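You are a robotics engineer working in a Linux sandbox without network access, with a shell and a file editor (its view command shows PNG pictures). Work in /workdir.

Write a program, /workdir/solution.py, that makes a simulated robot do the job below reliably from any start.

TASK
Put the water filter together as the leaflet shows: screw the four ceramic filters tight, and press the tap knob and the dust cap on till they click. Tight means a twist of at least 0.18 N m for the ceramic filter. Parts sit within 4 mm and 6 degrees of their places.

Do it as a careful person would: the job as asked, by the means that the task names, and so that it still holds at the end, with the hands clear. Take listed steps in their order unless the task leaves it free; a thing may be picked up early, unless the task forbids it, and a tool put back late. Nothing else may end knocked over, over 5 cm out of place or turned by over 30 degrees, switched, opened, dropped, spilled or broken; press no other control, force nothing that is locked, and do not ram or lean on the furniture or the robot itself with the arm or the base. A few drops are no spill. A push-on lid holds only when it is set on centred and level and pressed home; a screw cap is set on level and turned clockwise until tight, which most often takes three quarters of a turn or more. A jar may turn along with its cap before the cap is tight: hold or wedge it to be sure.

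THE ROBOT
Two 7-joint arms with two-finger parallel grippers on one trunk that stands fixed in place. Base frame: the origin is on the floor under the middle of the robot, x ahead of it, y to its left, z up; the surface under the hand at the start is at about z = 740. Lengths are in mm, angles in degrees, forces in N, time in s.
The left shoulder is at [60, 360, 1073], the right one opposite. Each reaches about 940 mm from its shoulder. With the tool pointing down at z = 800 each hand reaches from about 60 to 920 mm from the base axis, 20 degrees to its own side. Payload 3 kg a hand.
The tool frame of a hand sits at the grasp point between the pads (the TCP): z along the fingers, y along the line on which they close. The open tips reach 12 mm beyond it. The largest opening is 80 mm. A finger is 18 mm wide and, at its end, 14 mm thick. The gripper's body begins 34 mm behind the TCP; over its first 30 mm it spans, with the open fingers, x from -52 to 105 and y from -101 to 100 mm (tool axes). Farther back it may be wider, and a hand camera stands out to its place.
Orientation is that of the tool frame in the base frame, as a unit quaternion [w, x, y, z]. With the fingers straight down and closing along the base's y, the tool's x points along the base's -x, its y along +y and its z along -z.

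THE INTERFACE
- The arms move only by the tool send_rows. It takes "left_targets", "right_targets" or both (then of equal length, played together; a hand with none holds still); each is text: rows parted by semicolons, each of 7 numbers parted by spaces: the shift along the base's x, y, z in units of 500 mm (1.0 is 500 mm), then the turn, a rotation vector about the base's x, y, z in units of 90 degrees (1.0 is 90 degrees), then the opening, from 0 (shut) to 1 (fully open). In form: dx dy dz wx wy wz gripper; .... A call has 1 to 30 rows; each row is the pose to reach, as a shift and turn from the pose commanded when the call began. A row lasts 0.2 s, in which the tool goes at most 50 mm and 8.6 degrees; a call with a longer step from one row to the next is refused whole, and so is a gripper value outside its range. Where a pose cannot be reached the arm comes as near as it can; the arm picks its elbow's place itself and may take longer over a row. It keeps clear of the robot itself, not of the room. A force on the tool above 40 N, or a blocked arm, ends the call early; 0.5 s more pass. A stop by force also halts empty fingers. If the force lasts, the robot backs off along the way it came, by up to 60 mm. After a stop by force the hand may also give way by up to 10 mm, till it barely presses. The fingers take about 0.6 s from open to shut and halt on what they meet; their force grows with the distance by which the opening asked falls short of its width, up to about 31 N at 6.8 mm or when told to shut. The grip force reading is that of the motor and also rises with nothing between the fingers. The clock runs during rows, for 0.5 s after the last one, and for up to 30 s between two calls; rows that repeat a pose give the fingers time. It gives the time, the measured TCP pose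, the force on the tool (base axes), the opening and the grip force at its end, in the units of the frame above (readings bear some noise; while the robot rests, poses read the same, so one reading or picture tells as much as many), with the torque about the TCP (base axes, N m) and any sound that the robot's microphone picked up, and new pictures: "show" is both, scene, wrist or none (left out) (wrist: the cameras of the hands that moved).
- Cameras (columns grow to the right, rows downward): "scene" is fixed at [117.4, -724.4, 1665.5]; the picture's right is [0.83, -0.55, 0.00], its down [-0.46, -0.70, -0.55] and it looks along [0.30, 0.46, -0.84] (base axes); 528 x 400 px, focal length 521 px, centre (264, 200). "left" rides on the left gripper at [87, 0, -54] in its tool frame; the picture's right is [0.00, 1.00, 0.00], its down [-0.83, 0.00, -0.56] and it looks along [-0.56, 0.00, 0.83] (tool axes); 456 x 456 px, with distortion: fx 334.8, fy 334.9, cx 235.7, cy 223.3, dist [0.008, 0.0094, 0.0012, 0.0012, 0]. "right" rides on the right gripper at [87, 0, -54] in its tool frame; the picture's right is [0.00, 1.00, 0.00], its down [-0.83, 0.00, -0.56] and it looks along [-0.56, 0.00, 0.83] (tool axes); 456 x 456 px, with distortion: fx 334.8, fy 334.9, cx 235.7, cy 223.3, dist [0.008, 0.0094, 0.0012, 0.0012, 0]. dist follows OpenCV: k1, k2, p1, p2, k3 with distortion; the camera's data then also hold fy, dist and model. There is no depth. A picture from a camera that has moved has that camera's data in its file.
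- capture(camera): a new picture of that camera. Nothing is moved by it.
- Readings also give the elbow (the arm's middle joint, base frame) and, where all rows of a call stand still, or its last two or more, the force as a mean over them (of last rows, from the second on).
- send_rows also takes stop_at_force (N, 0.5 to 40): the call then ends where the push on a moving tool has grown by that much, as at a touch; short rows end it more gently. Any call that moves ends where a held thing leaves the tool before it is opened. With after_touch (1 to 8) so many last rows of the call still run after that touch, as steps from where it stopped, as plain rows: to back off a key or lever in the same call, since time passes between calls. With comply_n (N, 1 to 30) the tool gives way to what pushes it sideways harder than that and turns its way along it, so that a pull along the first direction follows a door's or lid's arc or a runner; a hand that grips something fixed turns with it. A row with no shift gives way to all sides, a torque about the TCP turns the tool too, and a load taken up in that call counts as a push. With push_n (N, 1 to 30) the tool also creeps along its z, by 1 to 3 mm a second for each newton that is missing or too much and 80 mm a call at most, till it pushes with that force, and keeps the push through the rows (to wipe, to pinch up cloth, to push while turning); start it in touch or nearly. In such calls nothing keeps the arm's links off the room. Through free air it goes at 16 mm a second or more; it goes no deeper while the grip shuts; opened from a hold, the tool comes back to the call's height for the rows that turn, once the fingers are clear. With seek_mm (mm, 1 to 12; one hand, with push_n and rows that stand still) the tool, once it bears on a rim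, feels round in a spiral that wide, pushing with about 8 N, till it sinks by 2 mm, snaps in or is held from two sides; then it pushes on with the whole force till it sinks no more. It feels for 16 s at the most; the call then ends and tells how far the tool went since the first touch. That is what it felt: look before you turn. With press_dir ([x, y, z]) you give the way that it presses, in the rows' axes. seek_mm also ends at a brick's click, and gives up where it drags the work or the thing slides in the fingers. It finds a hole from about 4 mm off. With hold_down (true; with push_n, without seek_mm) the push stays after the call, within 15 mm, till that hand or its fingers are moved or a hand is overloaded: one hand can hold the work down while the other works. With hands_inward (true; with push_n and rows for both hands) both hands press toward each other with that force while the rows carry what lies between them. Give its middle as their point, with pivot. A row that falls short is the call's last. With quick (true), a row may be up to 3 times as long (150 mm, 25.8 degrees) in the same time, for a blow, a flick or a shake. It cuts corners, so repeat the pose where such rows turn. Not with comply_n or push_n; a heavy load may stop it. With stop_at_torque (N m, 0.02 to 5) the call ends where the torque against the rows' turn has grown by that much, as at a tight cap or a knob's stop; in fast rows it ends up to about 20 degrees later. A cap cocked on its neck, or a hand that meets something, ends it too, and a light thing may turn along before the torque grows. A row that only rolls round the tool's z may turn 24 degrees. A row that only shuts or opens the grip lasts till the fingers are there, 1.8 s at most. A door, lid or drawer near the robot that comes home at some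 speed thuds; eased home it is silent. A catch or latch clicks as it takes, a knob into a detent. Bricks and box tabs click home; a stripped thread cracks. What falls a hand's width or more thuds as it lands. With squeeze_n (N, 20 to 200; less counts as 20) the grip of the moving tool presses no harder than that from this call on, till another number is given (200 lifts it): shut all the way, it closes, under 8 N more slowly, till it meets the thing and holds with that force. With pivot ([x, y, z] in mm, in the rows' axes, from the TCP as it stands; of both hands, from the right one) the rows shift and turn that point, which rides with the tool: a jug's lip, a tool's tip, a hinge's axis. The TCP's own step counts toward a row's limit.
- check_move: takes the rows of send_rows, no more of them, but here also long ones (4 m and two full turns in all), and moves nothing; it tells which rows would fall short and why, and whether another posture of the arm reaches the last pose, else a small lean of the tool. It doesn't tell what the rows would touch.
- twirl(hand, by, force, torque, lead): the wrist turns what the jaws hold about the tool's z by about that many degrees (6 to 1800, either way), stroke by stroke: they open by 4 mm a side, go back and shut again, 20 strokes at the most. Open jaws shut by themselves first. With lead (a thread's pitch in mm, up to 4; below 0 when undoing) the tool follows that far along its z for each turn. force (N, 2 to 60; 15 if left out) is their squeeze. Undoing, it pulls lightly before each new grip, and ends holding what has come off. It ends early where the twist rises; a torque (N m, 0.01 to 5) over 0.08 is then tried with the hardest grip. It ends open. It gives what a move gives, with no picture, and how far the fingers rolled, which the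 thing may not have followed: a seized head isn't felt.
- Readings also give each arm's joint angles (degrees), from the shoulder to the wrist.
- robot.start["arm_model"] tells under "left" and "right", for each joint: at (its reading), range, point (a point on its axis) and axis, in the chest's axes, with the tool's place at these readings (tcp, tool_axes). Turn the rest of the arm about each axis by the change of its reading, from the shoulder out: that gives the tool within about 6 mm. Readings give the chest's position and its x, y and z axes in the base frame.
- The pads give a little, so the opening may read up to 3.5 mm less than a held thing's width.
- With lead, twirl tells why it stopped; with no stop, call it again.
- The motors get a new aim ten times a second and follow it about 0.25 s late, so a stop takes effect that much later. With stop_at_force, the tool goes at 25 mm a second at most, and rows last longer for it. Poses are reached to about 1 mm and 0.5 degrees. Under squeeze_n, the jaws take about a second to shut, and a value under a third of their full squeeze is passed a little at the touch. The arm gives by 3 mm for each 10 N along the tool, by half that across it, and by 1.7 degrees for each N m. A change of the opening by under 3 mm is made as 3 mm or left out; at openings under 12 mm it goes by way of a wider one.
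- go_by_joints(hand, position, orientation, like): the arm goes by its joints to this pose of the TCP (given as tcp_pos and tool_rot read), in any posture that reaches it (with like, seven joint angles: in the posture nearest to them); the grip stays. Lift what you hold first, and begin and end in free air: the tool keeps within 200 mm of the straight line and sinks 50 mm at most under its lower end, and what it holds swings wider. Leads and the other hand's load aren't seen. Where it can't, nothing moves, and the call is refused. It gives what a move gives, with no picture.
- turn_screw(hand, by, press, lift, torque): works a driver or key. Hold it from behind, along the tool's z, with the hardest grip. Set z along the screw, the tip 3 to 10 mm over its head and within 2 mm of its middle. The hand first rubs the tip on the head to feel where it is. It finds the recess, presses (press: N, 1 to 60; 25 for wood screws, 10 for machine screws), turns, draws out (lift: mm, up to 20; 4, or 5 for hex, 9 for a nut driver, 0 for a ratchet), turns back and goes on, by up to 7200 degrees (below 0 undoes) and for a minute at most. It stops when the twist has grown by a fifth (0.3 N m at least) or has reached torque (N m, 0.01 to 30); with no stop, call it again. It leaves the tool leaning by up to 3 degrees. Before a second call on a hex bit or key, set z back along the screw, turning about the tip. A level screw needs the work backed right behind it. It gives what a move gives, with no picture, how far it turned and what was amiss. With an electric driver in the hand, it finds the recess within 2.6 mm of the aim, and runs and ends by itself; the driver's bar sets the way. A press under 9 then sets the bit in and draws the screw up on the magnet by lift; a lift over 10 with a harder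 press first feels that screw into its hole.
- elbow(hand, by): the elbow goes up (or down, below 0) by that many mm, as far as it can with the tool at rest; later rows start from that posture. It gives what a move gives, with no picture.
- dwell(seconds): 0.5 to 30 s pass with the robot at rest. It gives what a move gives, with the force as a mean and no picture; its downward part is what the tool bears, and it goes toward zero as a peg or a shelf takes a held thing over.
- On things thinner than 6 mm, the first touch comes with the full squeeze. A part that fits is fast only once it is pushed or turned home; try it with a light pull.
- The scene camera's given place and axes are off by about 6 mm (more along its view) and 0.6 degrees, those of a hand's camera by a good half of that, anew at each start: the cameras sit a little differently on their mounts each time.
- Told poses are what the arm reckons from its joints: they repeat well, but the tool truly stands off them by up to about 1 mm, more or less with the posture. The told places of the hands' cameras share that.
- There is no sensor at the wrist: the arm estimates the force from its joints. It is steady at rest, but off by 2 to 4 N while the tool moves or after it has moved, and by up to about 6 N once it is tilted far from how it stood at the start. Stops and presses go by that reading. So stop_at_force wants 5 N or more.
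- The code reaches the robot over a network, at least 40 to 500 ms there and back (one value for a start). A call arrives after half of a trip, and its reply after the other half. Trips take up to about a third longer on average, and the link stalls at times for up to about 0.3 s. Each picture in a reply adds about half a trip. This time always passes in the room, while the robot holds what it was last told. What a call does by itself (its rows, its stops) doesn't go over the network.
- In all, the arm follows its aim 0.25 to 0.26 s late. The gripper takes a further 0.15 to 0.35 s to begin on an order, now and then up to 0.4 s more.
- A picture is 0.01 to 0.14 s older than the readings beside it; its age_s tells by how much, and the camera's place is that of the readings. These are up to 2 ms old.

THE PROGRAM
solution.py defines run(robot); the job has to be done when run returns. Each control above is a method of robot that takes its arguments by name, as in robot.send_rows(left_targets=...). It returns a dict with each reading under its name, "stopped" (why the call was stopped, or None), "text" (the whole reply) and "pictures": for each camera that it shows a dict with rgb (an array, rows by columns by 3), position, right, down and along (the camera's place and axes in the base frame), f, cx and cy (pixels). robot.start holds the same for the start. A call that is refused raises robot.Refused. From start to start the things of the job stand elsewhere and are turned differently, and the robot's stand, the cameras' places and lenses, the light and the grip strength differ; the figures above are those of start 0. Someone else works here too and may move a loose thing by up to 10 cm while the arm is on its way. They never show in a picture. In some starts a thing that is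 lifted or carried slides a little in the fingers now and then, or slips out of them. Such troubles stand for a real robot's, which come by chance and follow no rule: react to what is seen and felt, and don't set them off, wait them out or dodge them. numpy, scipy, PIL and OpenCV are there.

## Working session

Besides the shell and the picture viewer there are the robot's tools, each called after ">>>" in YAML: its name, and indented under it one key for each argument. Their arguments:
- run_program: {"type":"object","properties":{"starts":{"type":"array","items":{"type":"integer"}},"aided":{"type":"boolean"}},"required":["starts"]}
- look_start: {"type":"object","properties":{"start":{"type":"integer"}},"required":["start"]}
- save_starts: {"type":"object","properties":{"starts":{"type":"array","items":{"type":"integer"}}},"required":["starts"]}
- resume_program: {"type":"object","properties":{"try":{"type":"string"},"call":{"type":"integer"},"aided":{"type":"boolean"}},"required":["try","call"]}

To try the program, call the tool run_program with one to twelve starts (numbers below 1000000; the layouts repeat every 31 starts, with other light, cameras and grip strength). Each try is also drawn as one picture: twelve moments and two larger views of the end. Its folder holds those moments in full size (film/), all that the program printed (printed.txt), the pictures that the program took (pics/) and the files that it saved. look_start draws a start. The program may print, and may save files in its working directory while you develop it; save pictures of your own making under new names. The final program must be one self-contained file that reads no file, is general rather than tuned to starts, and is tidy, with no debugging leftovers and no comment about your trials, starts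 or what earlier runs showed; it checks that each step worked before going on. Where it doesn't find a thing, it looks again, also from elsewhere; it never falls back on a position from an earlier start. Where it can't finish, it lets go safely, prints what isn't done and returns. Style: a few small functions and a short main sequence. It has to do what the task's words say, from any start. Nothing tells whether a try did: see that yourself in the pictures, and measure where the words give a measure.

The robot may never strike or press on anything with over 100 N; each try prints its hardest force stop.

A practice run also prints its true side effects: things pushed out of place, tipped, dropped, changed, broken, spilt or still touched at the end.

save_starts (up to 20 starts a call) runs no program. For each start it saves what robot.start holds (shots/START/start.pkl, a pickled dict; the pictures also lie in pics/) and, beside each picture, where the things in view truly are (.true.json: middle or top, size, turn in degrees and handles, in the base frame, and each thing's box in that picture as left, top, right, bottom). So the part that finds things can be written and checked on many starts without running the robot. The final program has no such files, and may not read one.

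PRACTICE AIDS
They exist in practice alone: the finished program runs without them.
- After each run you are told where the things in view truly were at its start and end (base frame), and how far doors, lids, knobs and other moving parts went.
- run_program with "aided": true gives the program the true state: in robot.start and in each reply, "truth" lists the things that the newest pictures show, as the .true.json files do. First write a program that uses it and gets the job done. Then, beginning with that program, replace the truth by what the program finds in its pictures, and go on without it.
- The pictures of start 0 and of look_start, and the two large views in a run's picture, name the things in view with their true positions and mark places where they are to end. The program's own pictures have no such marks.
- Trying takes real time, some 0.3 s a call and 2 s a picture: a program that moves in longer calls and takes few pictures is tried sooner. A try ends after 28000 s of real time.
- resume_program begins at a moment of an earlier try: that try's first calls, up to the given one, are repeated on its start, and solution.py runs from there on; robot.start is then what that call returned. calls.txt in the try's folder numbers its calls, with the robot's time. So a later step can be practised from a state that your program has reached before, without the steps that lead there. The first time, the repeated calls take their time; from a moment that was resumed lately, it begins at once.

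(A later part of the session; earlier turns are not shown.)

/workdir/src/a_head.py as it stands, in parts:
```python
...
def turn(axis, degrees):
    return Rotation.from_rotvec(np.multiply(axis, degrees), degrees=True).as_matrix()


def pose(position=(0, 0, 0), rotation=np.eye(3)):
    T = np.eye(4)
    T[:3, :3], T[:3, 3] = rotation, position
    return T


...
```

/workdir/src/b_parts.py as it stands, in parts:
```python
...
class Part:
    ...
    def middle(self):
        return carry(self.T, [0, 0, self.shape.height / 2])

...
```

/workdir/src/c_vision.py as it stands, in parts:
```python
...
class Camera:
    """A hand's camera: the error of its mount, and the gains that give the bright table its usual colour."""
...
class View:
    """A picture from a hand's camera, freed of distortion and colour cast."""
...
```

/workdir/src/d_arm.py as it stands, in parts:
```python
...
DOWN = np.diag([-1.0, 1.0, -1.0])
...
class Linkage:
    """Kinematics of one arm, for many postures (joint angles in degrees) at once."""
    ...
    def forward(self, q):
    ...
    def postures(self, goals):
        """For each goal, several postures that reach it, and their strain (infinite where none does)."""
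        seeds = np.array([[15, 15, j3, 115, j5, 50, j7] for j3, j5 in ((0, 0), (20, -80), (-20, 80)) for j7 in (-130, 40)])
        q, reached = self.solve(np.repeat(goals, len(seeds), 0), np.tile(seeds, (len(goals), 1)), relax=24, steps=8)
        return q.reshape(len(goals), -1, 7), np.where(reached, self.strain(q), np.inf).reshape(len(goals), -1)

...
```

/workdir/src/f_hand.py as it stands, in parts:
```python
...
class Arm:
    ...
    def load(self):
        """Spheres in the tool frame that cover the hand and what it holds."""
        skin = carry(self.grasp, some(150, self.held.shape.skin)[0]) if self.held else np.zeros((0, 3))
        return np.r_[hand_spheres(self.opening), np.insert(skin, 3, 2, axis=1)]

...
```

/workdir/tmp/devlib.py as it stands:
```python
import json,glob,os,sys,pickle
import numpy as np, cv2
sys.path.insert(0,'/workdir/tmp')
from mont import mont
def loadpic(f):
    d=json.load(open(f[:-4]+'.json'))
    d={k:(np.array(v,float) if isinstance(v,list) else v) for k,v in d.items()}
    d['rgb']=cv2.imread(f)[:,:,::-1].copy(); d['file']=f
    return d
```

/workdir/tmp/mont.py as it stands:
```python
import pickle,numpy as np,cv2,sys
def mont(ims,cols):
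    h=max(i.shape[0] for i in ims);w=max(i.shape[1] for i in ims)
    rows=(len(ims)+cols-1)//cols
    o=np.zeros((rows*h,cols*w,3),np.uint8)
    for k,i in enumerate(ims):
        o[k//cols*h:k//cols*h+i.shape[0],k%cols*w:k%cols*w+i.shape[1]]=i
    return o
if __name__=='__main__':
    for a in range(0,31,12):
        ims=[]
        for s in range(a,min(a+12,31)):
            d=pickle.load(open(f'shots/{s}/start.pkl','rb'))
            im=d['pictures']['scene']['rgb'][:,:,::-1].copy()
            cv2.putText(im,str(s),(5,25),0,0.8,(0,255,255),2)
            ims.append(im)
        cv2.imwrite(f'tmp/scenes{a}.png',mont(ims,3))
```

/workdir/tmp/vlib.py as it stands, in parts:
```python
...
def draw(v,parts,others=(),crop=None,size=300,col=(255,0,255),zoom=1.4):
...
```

>>> run_program:
  starts: [34]
  aided: true

```text
start 34: the program crashed; ended at 389 s after 234 calls; force stops 0; side effects: none; picture: runs/010_start34/film.png
truly, at the start (base frame, mm): steel filter tank middle [572.0, 20.0, 819.0], turned -90.0 degrees; black cartridge middle [416.0, 42.0, 789.0], turned 162.0 degrees; beige cartridge middle [415.0, -475.0, 780.0], turned -58.0 degrees; blue filter plate middle [645.0, 197.0, 769.0], turned -95.0 degrees; red rubber washer middle [348.0, -398.0, 752.0], turned 80.0 degrees; red rubber washer middle [601.0, -367.0, 753.0], turned 133.0 degrees; red rubber washer middle [532.0, -502.0, 744.0], turned 39.0 degrees; red rubber washer middle [513.0, -421.0, 753.0], turned -136.0 degrees; clear upper tank middle [662.0, 423.0, 798.0], turned -17.0 degrees; blue filter lid middle [419.0, 303.0, 762.0], turned 162.0 degrees; white filler cup middle [360.0, 141.0, 762.0], turned 56.0 degrees; yellow felt plug middle [458.0,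 590.0, 757.0], turned 87.0 degrees; red tap knob middle [653.0, -167.0, 762.0], turned 25.0 degrees; ceramic filter middle [452.0, -248.0, 767.0], turned 163.0 degrees; ceramic filter middle [513.0, -265.0, 767.0], turned 89.0 degrees; ceramic filter middle [611.0, -302.0, 767.0], turned 123.0 degrees
truly, at the end (base frame, mm): steel filter tank middle [572.0, 20.0, 819.0], turned -90.0 degrees; blue filter plate middle [589.0, 20.0, 902.0], turned -88.0 degrees; red rubber washer middle [348.0, -398.0, 752.0], turned 80.0 degrees; red rubber washer middle [557.0, 49.0, 897.0], turned -165.0 degrees; clear upper tank middle [662.0, 423.0, 798.0], turned -17.0 degrees; blue filter lid middle [419.0, 303.0, 762.0], turned 162.0 degrees; white filler cup middle [360.0, 141.0, 762.0], turned 56.0 degrees; yellow felt plug middle [458.0, 590.0, 757.0], turned 87.0 degrees; red tap knob middle [492.0, 20.0, 831.0], turned -164.0 degrees; ceramic filter middle [453.0, -248.0, 767.0], turned 163.0 degrees; ceramic filter middle [513.0, -264.0, 767.0], turned 89.0 degrees; ceramic filter middle [610.0, -300.0, 768.0], turned 123.0 degrees; ceramic filter middle [492.0, -343.0, 768.0], turned 145.0 degrees; black dust cap middle [406.0, -83.0, 759.0], turned 56.0 degrees; green painted board middle [530.0, 20.0, 744.0], turned -90.0 degrees
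right calibration 0.7241058655992684 [-0.66  2.11 -5.29  0.18 -0.02 -0.03]
left calibration 0.7158247677108482 [-0.15  1.81  2.33 -0.6   0.19  0.  ]
Traceback (most recent call last):
  File "solution.py", line 1123, in run
    for s in STUDS: step(arms,k,(*s,SEATS[k][1][2]))
                    ~~~~^^^^^^^^^^^^^^^^^^^^^^^^^^^^
  File "solution.py", line 1110, in step
    pick(plan)
    ~~~~^^^^^^
  File "solution.py", line 984, in pick
    arm.travel(backed(part.T @ grip, 90), q)
    ~~~~~~~~~~^^^^^^^^^^^^^^^^^^^^^^^^^^^^^^
  File "solution.py", line 806, in travel
    reply = self.call("go_by_joints", hand=self.side, position=tool[:3, 3].tolist(), like=posture.tolist(),
  File "solution.py", line 1027, in call
    r=old(self,control,**a);CALLS[0]+=1
  File "solution.py", line 729, in call
    raise Trouble(f"the {self.side} arm refused: {refusal}") from None
<run_path>.Trouble: the left arm refused: it found no way there; nothing moved
```

```bash
cd /workdir; grep -v "  view" runs/010_start34/log.txt | cut -c1-330 | sed 's/  */ /g' | head -120
```

```text
 65 [('tank', 589, 20, 818), ('plate', 644, 197, 769), ('lid', 418, 304, 761), ('clear', 661, 423, 797), ('filter', 613, -302, 766), ('filter', 515, -265, 766), ('filter', 454, -247, 766), ('filter', 492, -342, 766), ('black', 417, 43, 789), ('beige', 415, -474, 780), ('cap', 407, -82, 759), ('cup', 359, 141, 761), ('plug', 457
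 65 leaflet [[[737.0, -71.0, 741.0], [734.0, -492.0, 741.0]]]
 66 plan knob 8.6 2.4 right open 47.6 slant 72 [ 12. 23. 5. 131. -5. 9. 1.]
 67 look knob 0.78 0.78 [ 0.1 1.3 -0.3 0.3 -0.7 1.8]
 68 look knob 0.71 0.67 [-0. -0. 0.2 0.1 -0.3 0.6]
 68 gripped 24.9 25.6
 68 grasp knob 0.55 [-0.3 -0.5 -0.2 0.3 -1. 0. ] opening 24.9
 70 grasp knob 0.47 [-1. 0.8 -0.5 -0.5 0.6 0. ] opening 24.9
 70 anchor tank 0.74 [ 0.2 -0.8 -0.6 0.2 0.2 -0.2]
 70 grasp knob 0.54 [ 0.1 -0.1 -0.7 0.1 -0.9 0. ] opening 24.9
 70 anchor tank 0.72 [ 0.2 0.4 0.1 0. -0. 0.1]
 70 err [-0.5 -0.5 0.2 -0.3 -0.3 -0.2]
 70 call 76 send_rows {'stop_at_force': 8} | stopped in row 14 (right hand): the force on the tool changed by as much as was asked; the commanded pose now lies on the row's line, as far along as the tool got [] [1.0, 2.2, 1.5] [489. 19.5 843.3]
 70 down [-0.2 0.2 1.9 -0. -0. 0.3] [1.0, 2.2, 1.5] stopped in row 14 (right hand): the force on the tool changed by as much as was asked; the commanded pose now lies on the row's line, as far along as the tool got
 70 call 77 send_rows {'stop_at_force': 30} | None ['heard: snap'] [-3.3, -3.5, 19.2] [489.3 19.6 841.6]
 70 down [ 0.1 0.3 0.2 -0. -0.5 -0.4] [-3.3, -3.5, 19.2] None
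 70 _contact_force: [-0.3, 1.9, 1.9]
left_torque: [-0.31, 0.13, -0.4]
left_opening: 80.0
left_grip_force: 0.0
left_joint angles: [-15.5, -48.4, -5.6, 141.2, -4.1, 87.1, 1.0]
left_elbow: [-117.1, 319.2, 1343.8]
right_tcp_pos: [489.3, 19.6, 841.6]
right_tool_rot: [-0.077, 0.793, 0.104, 0.595]
right_contact_force: [-3.3, -3.5, 19.2]
right_torque: [-0.07, -0.26, 0.25]
right_opening: 25.1
right_grip_force: 30.2
right_joint angles: [45.9, 26.2, 3.9, 135.5, -140.5, 60.0, -13.6]
right_elbow: [205.0, -203.1, 1320.0]
right joints allow a turn about the tool's z of: [140.0, -290.0]
chest position: [-0.4, -0.2, 1073.0]
chest axes: [[1.0, 0.0, 0.0004], [0.0, 1.0, 0.0001], [-0.0004, -0.0001, 1.0]]
heard: snap
 70 verify knob 0.77 [-0.4 0.1 0.8] 0.9 [491.9 19.9 829.5] ([492.0, 20.0, 831.0], 0, -164.0)
 71 plan beige 4.1 3.0 right open 40 slant 0 [ 0. -12. -19. 161. -10. 30. -21.]
 72 look beige 0.69 0.69 [ 0.3 0. -0.2 1.3 -1. 0.7]
 72 look beige 0.69 0.67 [ 0.2 0.2 0.1 0.2 -0.5 0.1]
 72 gripped 17.5 18
 72 grasp beige 0.66 [-1.2 0.3 1.1 0.4 -0.9 0. ] opening 17.5
 73 grasp beige 0.65 [ 0.4 0.3 0.3 -0.6 0.5 -0. ] opening 17.5
 74 anchor tank 0.64 [ 0.2 0.1 0.5 -0.1 -0. -0.2]
 74 grasp beige 0.36 [-9.5 -3.1 0.3 2.2 -6.8 0.1] opening 17.5
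 74 anchor tank 0.57 [-0.3 -0.7 0.1 -0.1 -0. -0.2]
 74 err [ 0.3 1. -0.2 0.2 0.3 -0.2]
 74 call 102 send_rows {'stop_at_force': 8} | stopped in row 8 (right hand): the force on the tool changed by as much as was asked; the commanded pose now lies on the row's line, as far along as the tool got [] [-0.8, 2.5, 0.6] [589.9 -11.8 892.5]
 74 down [ 0.6 0.9 17.9 -0.1 -0.3 0.3] [-0.8, 2.5, 0.6] stopped in row 8 (right hand): the force on the tool changed by as much as was asked; the commanded pose now lies on the row's line, as far along as the tool got
 75 verify beige 0.48 [-0.1 1.3 15.7] 1.6 [590.1 -12.2 853.8] ([600.0, 4.0, 840.0], 57, -1.0)
 75 plan black 2.0 1.0 left open 40 slant 0 [ 26. 3. 15. 141. -1. 35. -10.]
 77 look black 0.69 0.69 [-1.4 -1.2 0.7 -0.9 -0.8 0.1]
 77 look black 0.63 0.61 [ 0.4 -0.1 -0.5 -0.3 -0.1 -0. ]
 77 gripped 17.3 18
 77 grasp black 0.65 [ 0.3 -0.4 -1.6 0. -0.1 0. ] opening 17.3
 78 grasp black 0.65 [ 0.5 0.5 -0.1 -0.1 1.1 -0. ] opening 17.3
 78 anchor tank 0.59 [-0.7 1.4 -0.1 0.1 0. 0.8]
 79 grasp black 0.51 [ 0.5 -0.1 1.2 -0.3 0.3 0. ] opening 17.3
 79 anchor tank 0.38 [-0.4 -0.1 0. -0. -0. 0.1]
 79 err [ 0.4 0.6 -0.1 0.1 0. -0.1]
 79 call 126 send_rows {'stop_at_force': 8} | stopped in row 14 (left hand): the force on the tool changed by as much as was asked; the commanded pose now lies on the row's line, as far along as the tool got [] [-0.2, -0.1, 1.5] [588.3 53.5 877.5]
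 79 down [-0.1 -0. 6.6 -0.1 -0. 0.1] [-0.2, -0.1, 1.5] stopped in row 14 (left hand): the force on the tool changed by as much as was asked; the commanded pose now lies on the row's line, as far along as the tool got
 80 verify black 0.67 [-0.4 0.1 1.5] 0.4 [588.4 52.5 839.5] ([589.0, 52.0, 839.0], 0, 177.0)
 80 plan plate 0.9 0.6 left open 35.8 slant 0 [ 11. 26. 5. 116. -4. 39. -25.]
 81 anchor tank 0.48 [ 0.5 -0.2 0.1 0. -0. -0.7]
 82 look plate 0.75 0.75 [ 0.2 -0. -0.3 -0.4 0.6 -0.3]
 82 look plate 0.71 0.67 [-0.1 0. 0. -0. -0. 0. ]
 82 gripped 13.7 13.8
 83 grasp plate 0.65 [ 0.1 -0.1 0.2 0. -0.6 -0. ] opening 13.7
 84 grasp plate 0.61 [-0. 0.1 -0. 0.2 0.5 0.2] opening 13.7
 84 grasp plate 0.59 [-0.3 0.1 0.2 -0. -0.3 0. ] opening 13.7
 84 err [-0.4 0. -0.3 -0.1 -0.2 -0.1]
 84 down [-0. -0.3 -0.1 -0.2 -0.1 0.1] [-1.0, 1.5, 2.7] None
 85 verify plate 0.72 [-0.3 -0.5 0.5] 0.0 [589.2 19.8 902.1] ([590.0, 20.0, 902.0], 0, -90.0)
 86 plan washer 3.1 1.5 right open 51.8 slant 0 [ -4. 15. -12. 138. 7. 27. 4.]
 87 look washer 0.88 0.88 [-0.2 0.5 -0.4 -0.1 -0.1 0. ]
 87 look washer 0.9 0.87 [ 0.1 -0. -0.3 -0.1 -0.5 0. ]
 87 gripped 28.1 29.8
 87 grasp washer 0.8 [-1.3 0.7 0.1 -0.1 -0.9 -0. ] opening 28.1
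 88 grasp washer 0.75 [-0.8 -0.3 0.2 0.3 -0.3 0. ] opening 28.1
 89 anchor plate 0.67 [ 0.7 0.1 0.1 0. -0.1 -0.4]
 89 grasp washer 0.74 [ 1.1 -0.5 -0.1 0.3 0.6 0. ] opening 28.1
 89 anchor plate 0.59 [ 0.1 -0.5 -0.2 0.1 -0. 0. ]
 89 err [ 0.1 -0.5 0.4 0.2 0.2 0.2]
 89 down [-0.2 -0.3 -1.2 0.2 0.3 -0.2] [-1.4, -2.1, 0.2] None
 90 verify washer 0.84 [-0.8 -0.1 -0.9] 1.0 [619.5 48.8 895.6] ([619.0, 49.0, 897.0], 0, 100.0)
 90 plan washer 2.2 1.7 right open 51.8 slant 0 [ 7. 20. -7. 129. 5. 32. 41.]
 91 look washer 0.84 0.84 [-1. 1. 0.4 -0.2 -0.3 -0. ]
 91 look washer 0.86 0.86 [ 0.2 -0. -0.7 -0.2 -0.4 0. ]
 91 call 191 send_rows {} | stopped in row 3 (right hand): the held thing left the tool; the commanded pose is now the measured one [] [0.2, 0.3, -0.4] [ 601.5 -365.8 761.9]
 91 gripped 25.3 29.8
 91 grasp washer 0.52 [-1.8 0.3 -0.3 -0.4 -1. -0. ] opening 24.7
 92 grasp washer 0.6 [-0.7 -0.4 0.7 0.7 0.4 0. ] opening 24.7
 93 anchor plate 0.69 [-0.7 -0.2 -0.1 -0. -0.2 0.2]
 93 grasp washer 0.62 [-0.5 0. -0.2 -0.2 -0.7 -0. ] opening 24.7
 93 anchor plate 0.64 [-0.3 -0.1 0.3 -0. 0. -0.1]
 93 err [-0. 0.5 -0.1 0.1 -0.2 -0.2]
 93 down [-0.3 0.2 -0.9 -0.1 0. -0.3] [0.4, 0.2, -0.3] None
 94 verify washer 0.88 [-1.2 0.6 -0.3] 0.6 [558. 50. 896.2] ([558.0, 50.0, 897.0], 0, -165.0)
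 96 plan washer 2.4 1.5 right open 51.8 slant 0 [ -1. 9. -6. 148. 10. 21. 7.]
 97 look washer 0.78 0.78 [-0.7 0.3 0.2 -0.4 0.9 0.4]
 97 look washer 0.83 0.83 [-0.2 -0.3 -0.1 -1.6 1.1 -0.6]
 97 gripped 27.9 29.8
 97 grasp washer 0.77 [-0.5 0.2 0.5 0.4 -0. -0. ] opening 27.9
 98 grasp washer 0.8 [-0.3 -0.3 -0.2 0.4 -0.1 0. ] opening 27.9
 99 anchor plate 0.64 [0.5 1.5 0.2 0. 0.2 2. ]
 99 grasp washer 0.74 [ 0. -0.3 0. 0. -0. 0. ] opening 27.9
 99 anchor plate 0.62 [-0.1 -0.2 0. 0. 0.1 0.1]
 99 err [-1. -0.4 -0.4 0. -0.1 0.1]
 99 down [-0.2 -0.1 -1.5 0.3 -0.1 -0.1] [0.1, -0.7, 2.8] None
 100 verify washer 0.87 [-0.9 -0.2 -1. ] 1.0 [559.2 -10.6 895.7] ([559.0, -11.0, 897.0], 0, -74.0)
 102 plan washer 8.1 7.2 left open 51.8 slant 0 [ 81. 62. -2. 61. -40. 57. -78.]
```

```bash
cd /workdir; cat >> tmp/vlib.py <<'EOF'
from mont import mont
def loadview(run,i):
    d=pickle.load(open(glob.glob(f'/workdir/runs/{run}*')[0]+'/v%03d.pkl'%i,'rb'));c=Camera(d['pic']);c.gains=d['gains'];c.mount=d['mount']
    v=View(d['pic'],c,d['tool'],d['opening']);v.d=d;v.tool=d['tool'];v.held=d['held'] and Part(*d['held']);v.parts=[Part(*p) for p in d['parts']];return v
def showviews(run,idx,size=380,cols=4,overlay=True,out='/workdir/tmp/a.png'):
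    ims=[]
    for i in idx:
        v=loadview(run,i);ps=([v.held] if v.held else [])+[p for p in v.parts if np.linalg.norm(p.middle-v.eye)<320]
        im=draw(v,ps if overlay else [],size=size);cv2.putText(im,str(i),(size//2-15,16),0,.6,(0,255,255),2);ims.append(im)
    cv2.imwrite(out,mont(ims,cols))
EOF
cat > tmp/sv.py <<'EOF'
from vlib import *
showviews(sys.argv[1],[int(x) for x in sys.argv[2].split(',')],int(sys.argv[3]) if len(sys.argv)>3 else 380,int(sys.argv[4]) if len(sys.argv)>4 else 4,len(sys.argv)<6)
EOF
grep -B1 -E "grasp beige|grasp washer 0.52|verify beige" runs/010_start34/log.txt | grep view; cd tmp; python3 - <<'EOF'
from vlib import *
for i in (29,30,31,32):
    v=loadview('010',i);print(i,v.held and v.held.middle.round(1),[(t['centre'],t['tilt']) for t in v.d['truth'] if 'beige' in t['name']])
showviews('010',[30,31,32,33,56,57,58,41],340,4,False)
EOF
```

```text
  72   view 29 call 94
  73   view 30 call 98
  74   view 31 call 100
  74   view 33 call 107
  91   view 59 call 193
29 [ 414.2 -475.7  824.8] [([414.0, -475.0, 825.0], 0)]
30 [590.  -11.8 948.1] [([590.0, -13.0, 949.0], 3)]
31 [590.4 -12.3 863.3] [([590.0, -13.0, 865.0], 2)]
32 None [([600.0, 4.0, 840.0], 57)]
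```

View /workdir/tmp/a.png

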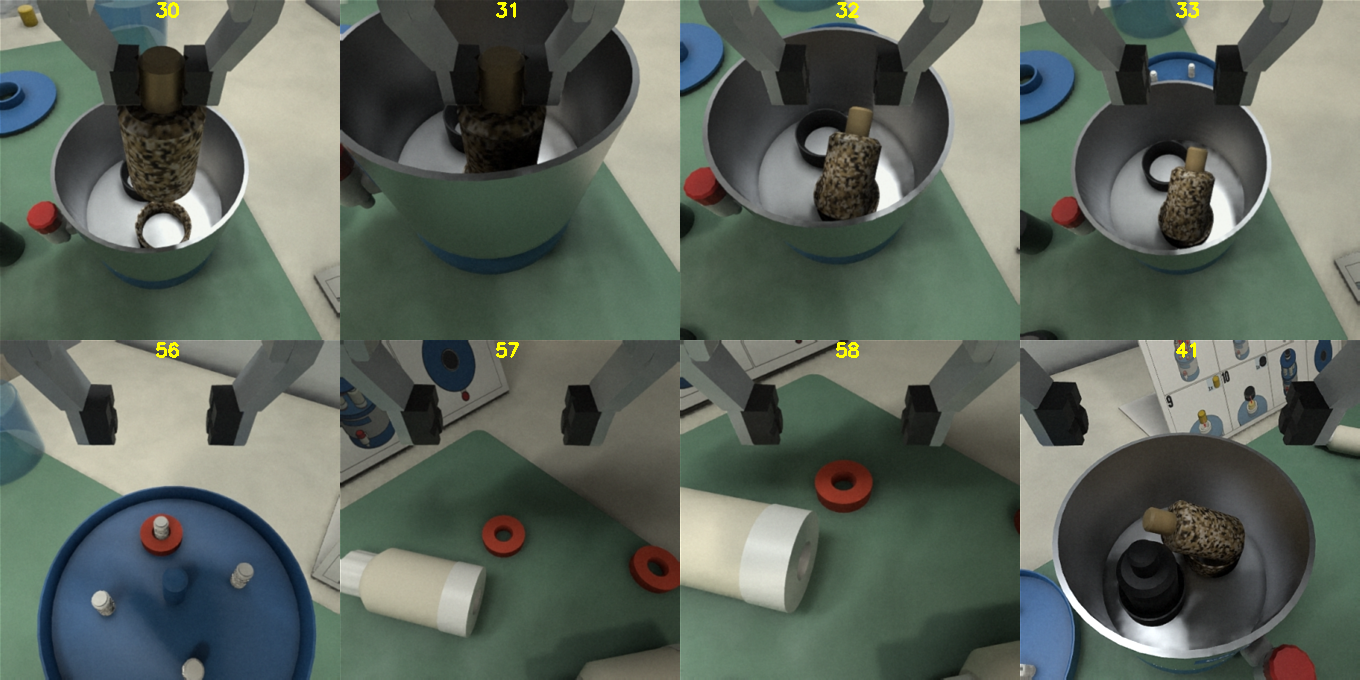

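```bash
cd /workdir/tmp; python3 - <<'EOF'
from vlib import *
s=pickle.load(open('/workdir/shots/0/start.pkl','rb'));L=Linkage(s,'right')
for q4 in(150,160,168,174):
    q=np.array([[0,0,0,q4,0,60,0.]]);T,p,a=L.forward(q);print(q4,np.linalg.norm(p[0,5]-p[0,1]).round(),np.linalg.norm(T[0,:3,3]-p[0,5]).round(),p[0].round().tolist() if q4==150 else '')
xs=np.arange(240,421,30);ys=np.arange(-600,301,60)
for z,tilt in((762,0),(850,0),(850,15),(762,-14)):
  print('z',z,'tilt',tilt)
  for x in xs:
    G=np.array([pose([x,y,z],turn(Y,tilt)@turn(Z,yaw)@DOWN) for y in ys for yaw in(-90,0,90,180)])
    q,st=L.postures(G);print(x,st.min(1).reshape(len(ys),4).min(1).round(0))
EOF
```

```text
150 347.0 225.0 [[60.0, -360.0, 1073.0], [60.0, -360.0, 1073.0], [60.0, -360.0, 1389.0], [143.0, -360.0, 1389.0], [406.0, -360.0, 1098.0], [406.0, -360.0, 1098.0], [429.0, -360.0, 961.0]]
160 292.0 225.0 
168 247.0 225.0 
174 213.0 225.0 
z 762 tilt 0
240 [3. 4. 5. 6. 7. 6. 5. 4. 3. 2. 1. 1. 1. 1. 1. 1.]
270 [3. 4. 4. 5. 5. 5. 4. 4. 3. 2. 1. 1. 1. 1. 1. 1.]
300 [2. 3. 4. 4. 4. 4. 4. 3. 2. 1. 1. 1. 1. 1. 1. 1.]
330 [2. 3. 3. 4. 4. 4. 4. 3. 2. 1. 1. 1. 1. 1. 1. 1.]
360 [1. 2. 3. 3. 3. 3. 3. 2. 1. 1. 1. 1. 1. 1. 1. 1.]
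390 [1. 1. 2. 2. 3. 3. 2. 1. 1. 1. 1. 1. 1. 1. 1. 1.]
420 [1. 1. 1. 2. 2. 2. 1. 1. 1. 1. 1. 1. 1. 1. 1. 1.]
z 850 tilt 0
240 [ 7. 10. 11. 12. 12. 12. 11. 10.  7.  4.  1.  1.  1.  1.  1.  1.]
270 [ 6. 10. 10. 11. 12. 12. 10. 10.  6.  3.  1.  1.  1.  1.  1.  1.]
300 [ 4.  7. 10. 10. 11. 10. 10.  7.  4.  2.  1.  1.  0.  0.  1.  1.]
330 [ 3.  6.  8. 10. 10. 10.  8.  6.  3.  1.  1.  0.  0.  0.  1.  1.]
360 [2. 4. 6. 7. 8. 7. 6. 3. 2. 1. 0. 0. 0. 0. 1. 1.]
390 [1. 2. 3. 4. 5. 4. 3. 2. 1. 1. 0. 0. 0. 0. 1. 1.]
420 [1. 1. 2. 3. 3. 3. 2. 1. 1. 0. 0. 0. 0. 0. 1. 1.]
z 850 tilt 15
240 [ 4.  8. inf inf inf inf inf  8.  4.  2.  1.  1.  0.  0.  1.  1.]
270 [ 3.  6. inf inf inf inf inf  6.  3.  1.  1.  0.  0.  0.  1.  1.]
300 [ 2.  4.  6.  8.  9. inf  8.  3.  2.  1.  0.  0.  0.  0.  1.  1.]
330 [ 1.  2.  3.  5. inf inf  3.  2.  1.  0.  0.  0.  0.  0.  1.  1.]
360 [1. 1. 2. 3. 3. 3. 2. 1. 0. 0. 0. 0. 0. 0. 1. 1.]
390 [0. 1. 1. 1. 1. 1. 1. 0. 0. 0. 0. 0. 0. 0. 1. 1.]
420 [0. 0. 0. 1. 1. 1. 0. 0. 0. 0. 0. 0. 0. 0. 1. 2.]
z 762 tilt -14
240 [ 4.  5.  8. inf inf inf  7.  5.  3.  2.  2.  1.  1.  1.  1.  1.]
270 [ 3.  4.  6.  9. inf  9.  6.  4.  3.  2.  1.  1.  1.  1.  1.  1.]
300 [3. 3. 4. 6. 8. 7. 4. 3. 2. 2. 1. 1. 1. 1. 1. 1.]
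330 [2. 3. 4. 5. 6. 5. 4. 3. 2. 2. 1. 1. 1. 1. 1. 1.]
360 [2. 2. 3. 4. 4. 4. 3. 2. 2. 2. 1. 1. 1. 1. 1. 1.]
390 [2. 2. 3. 3. 3. 3. 3. 2. 2. 1. 1. 1. 1. 1. 1. 1.]
420 [2. 2. 2. 3. 3. 3. 2. 2. 2. 1. 1. 1. 1. 1. 1. 1.]
```

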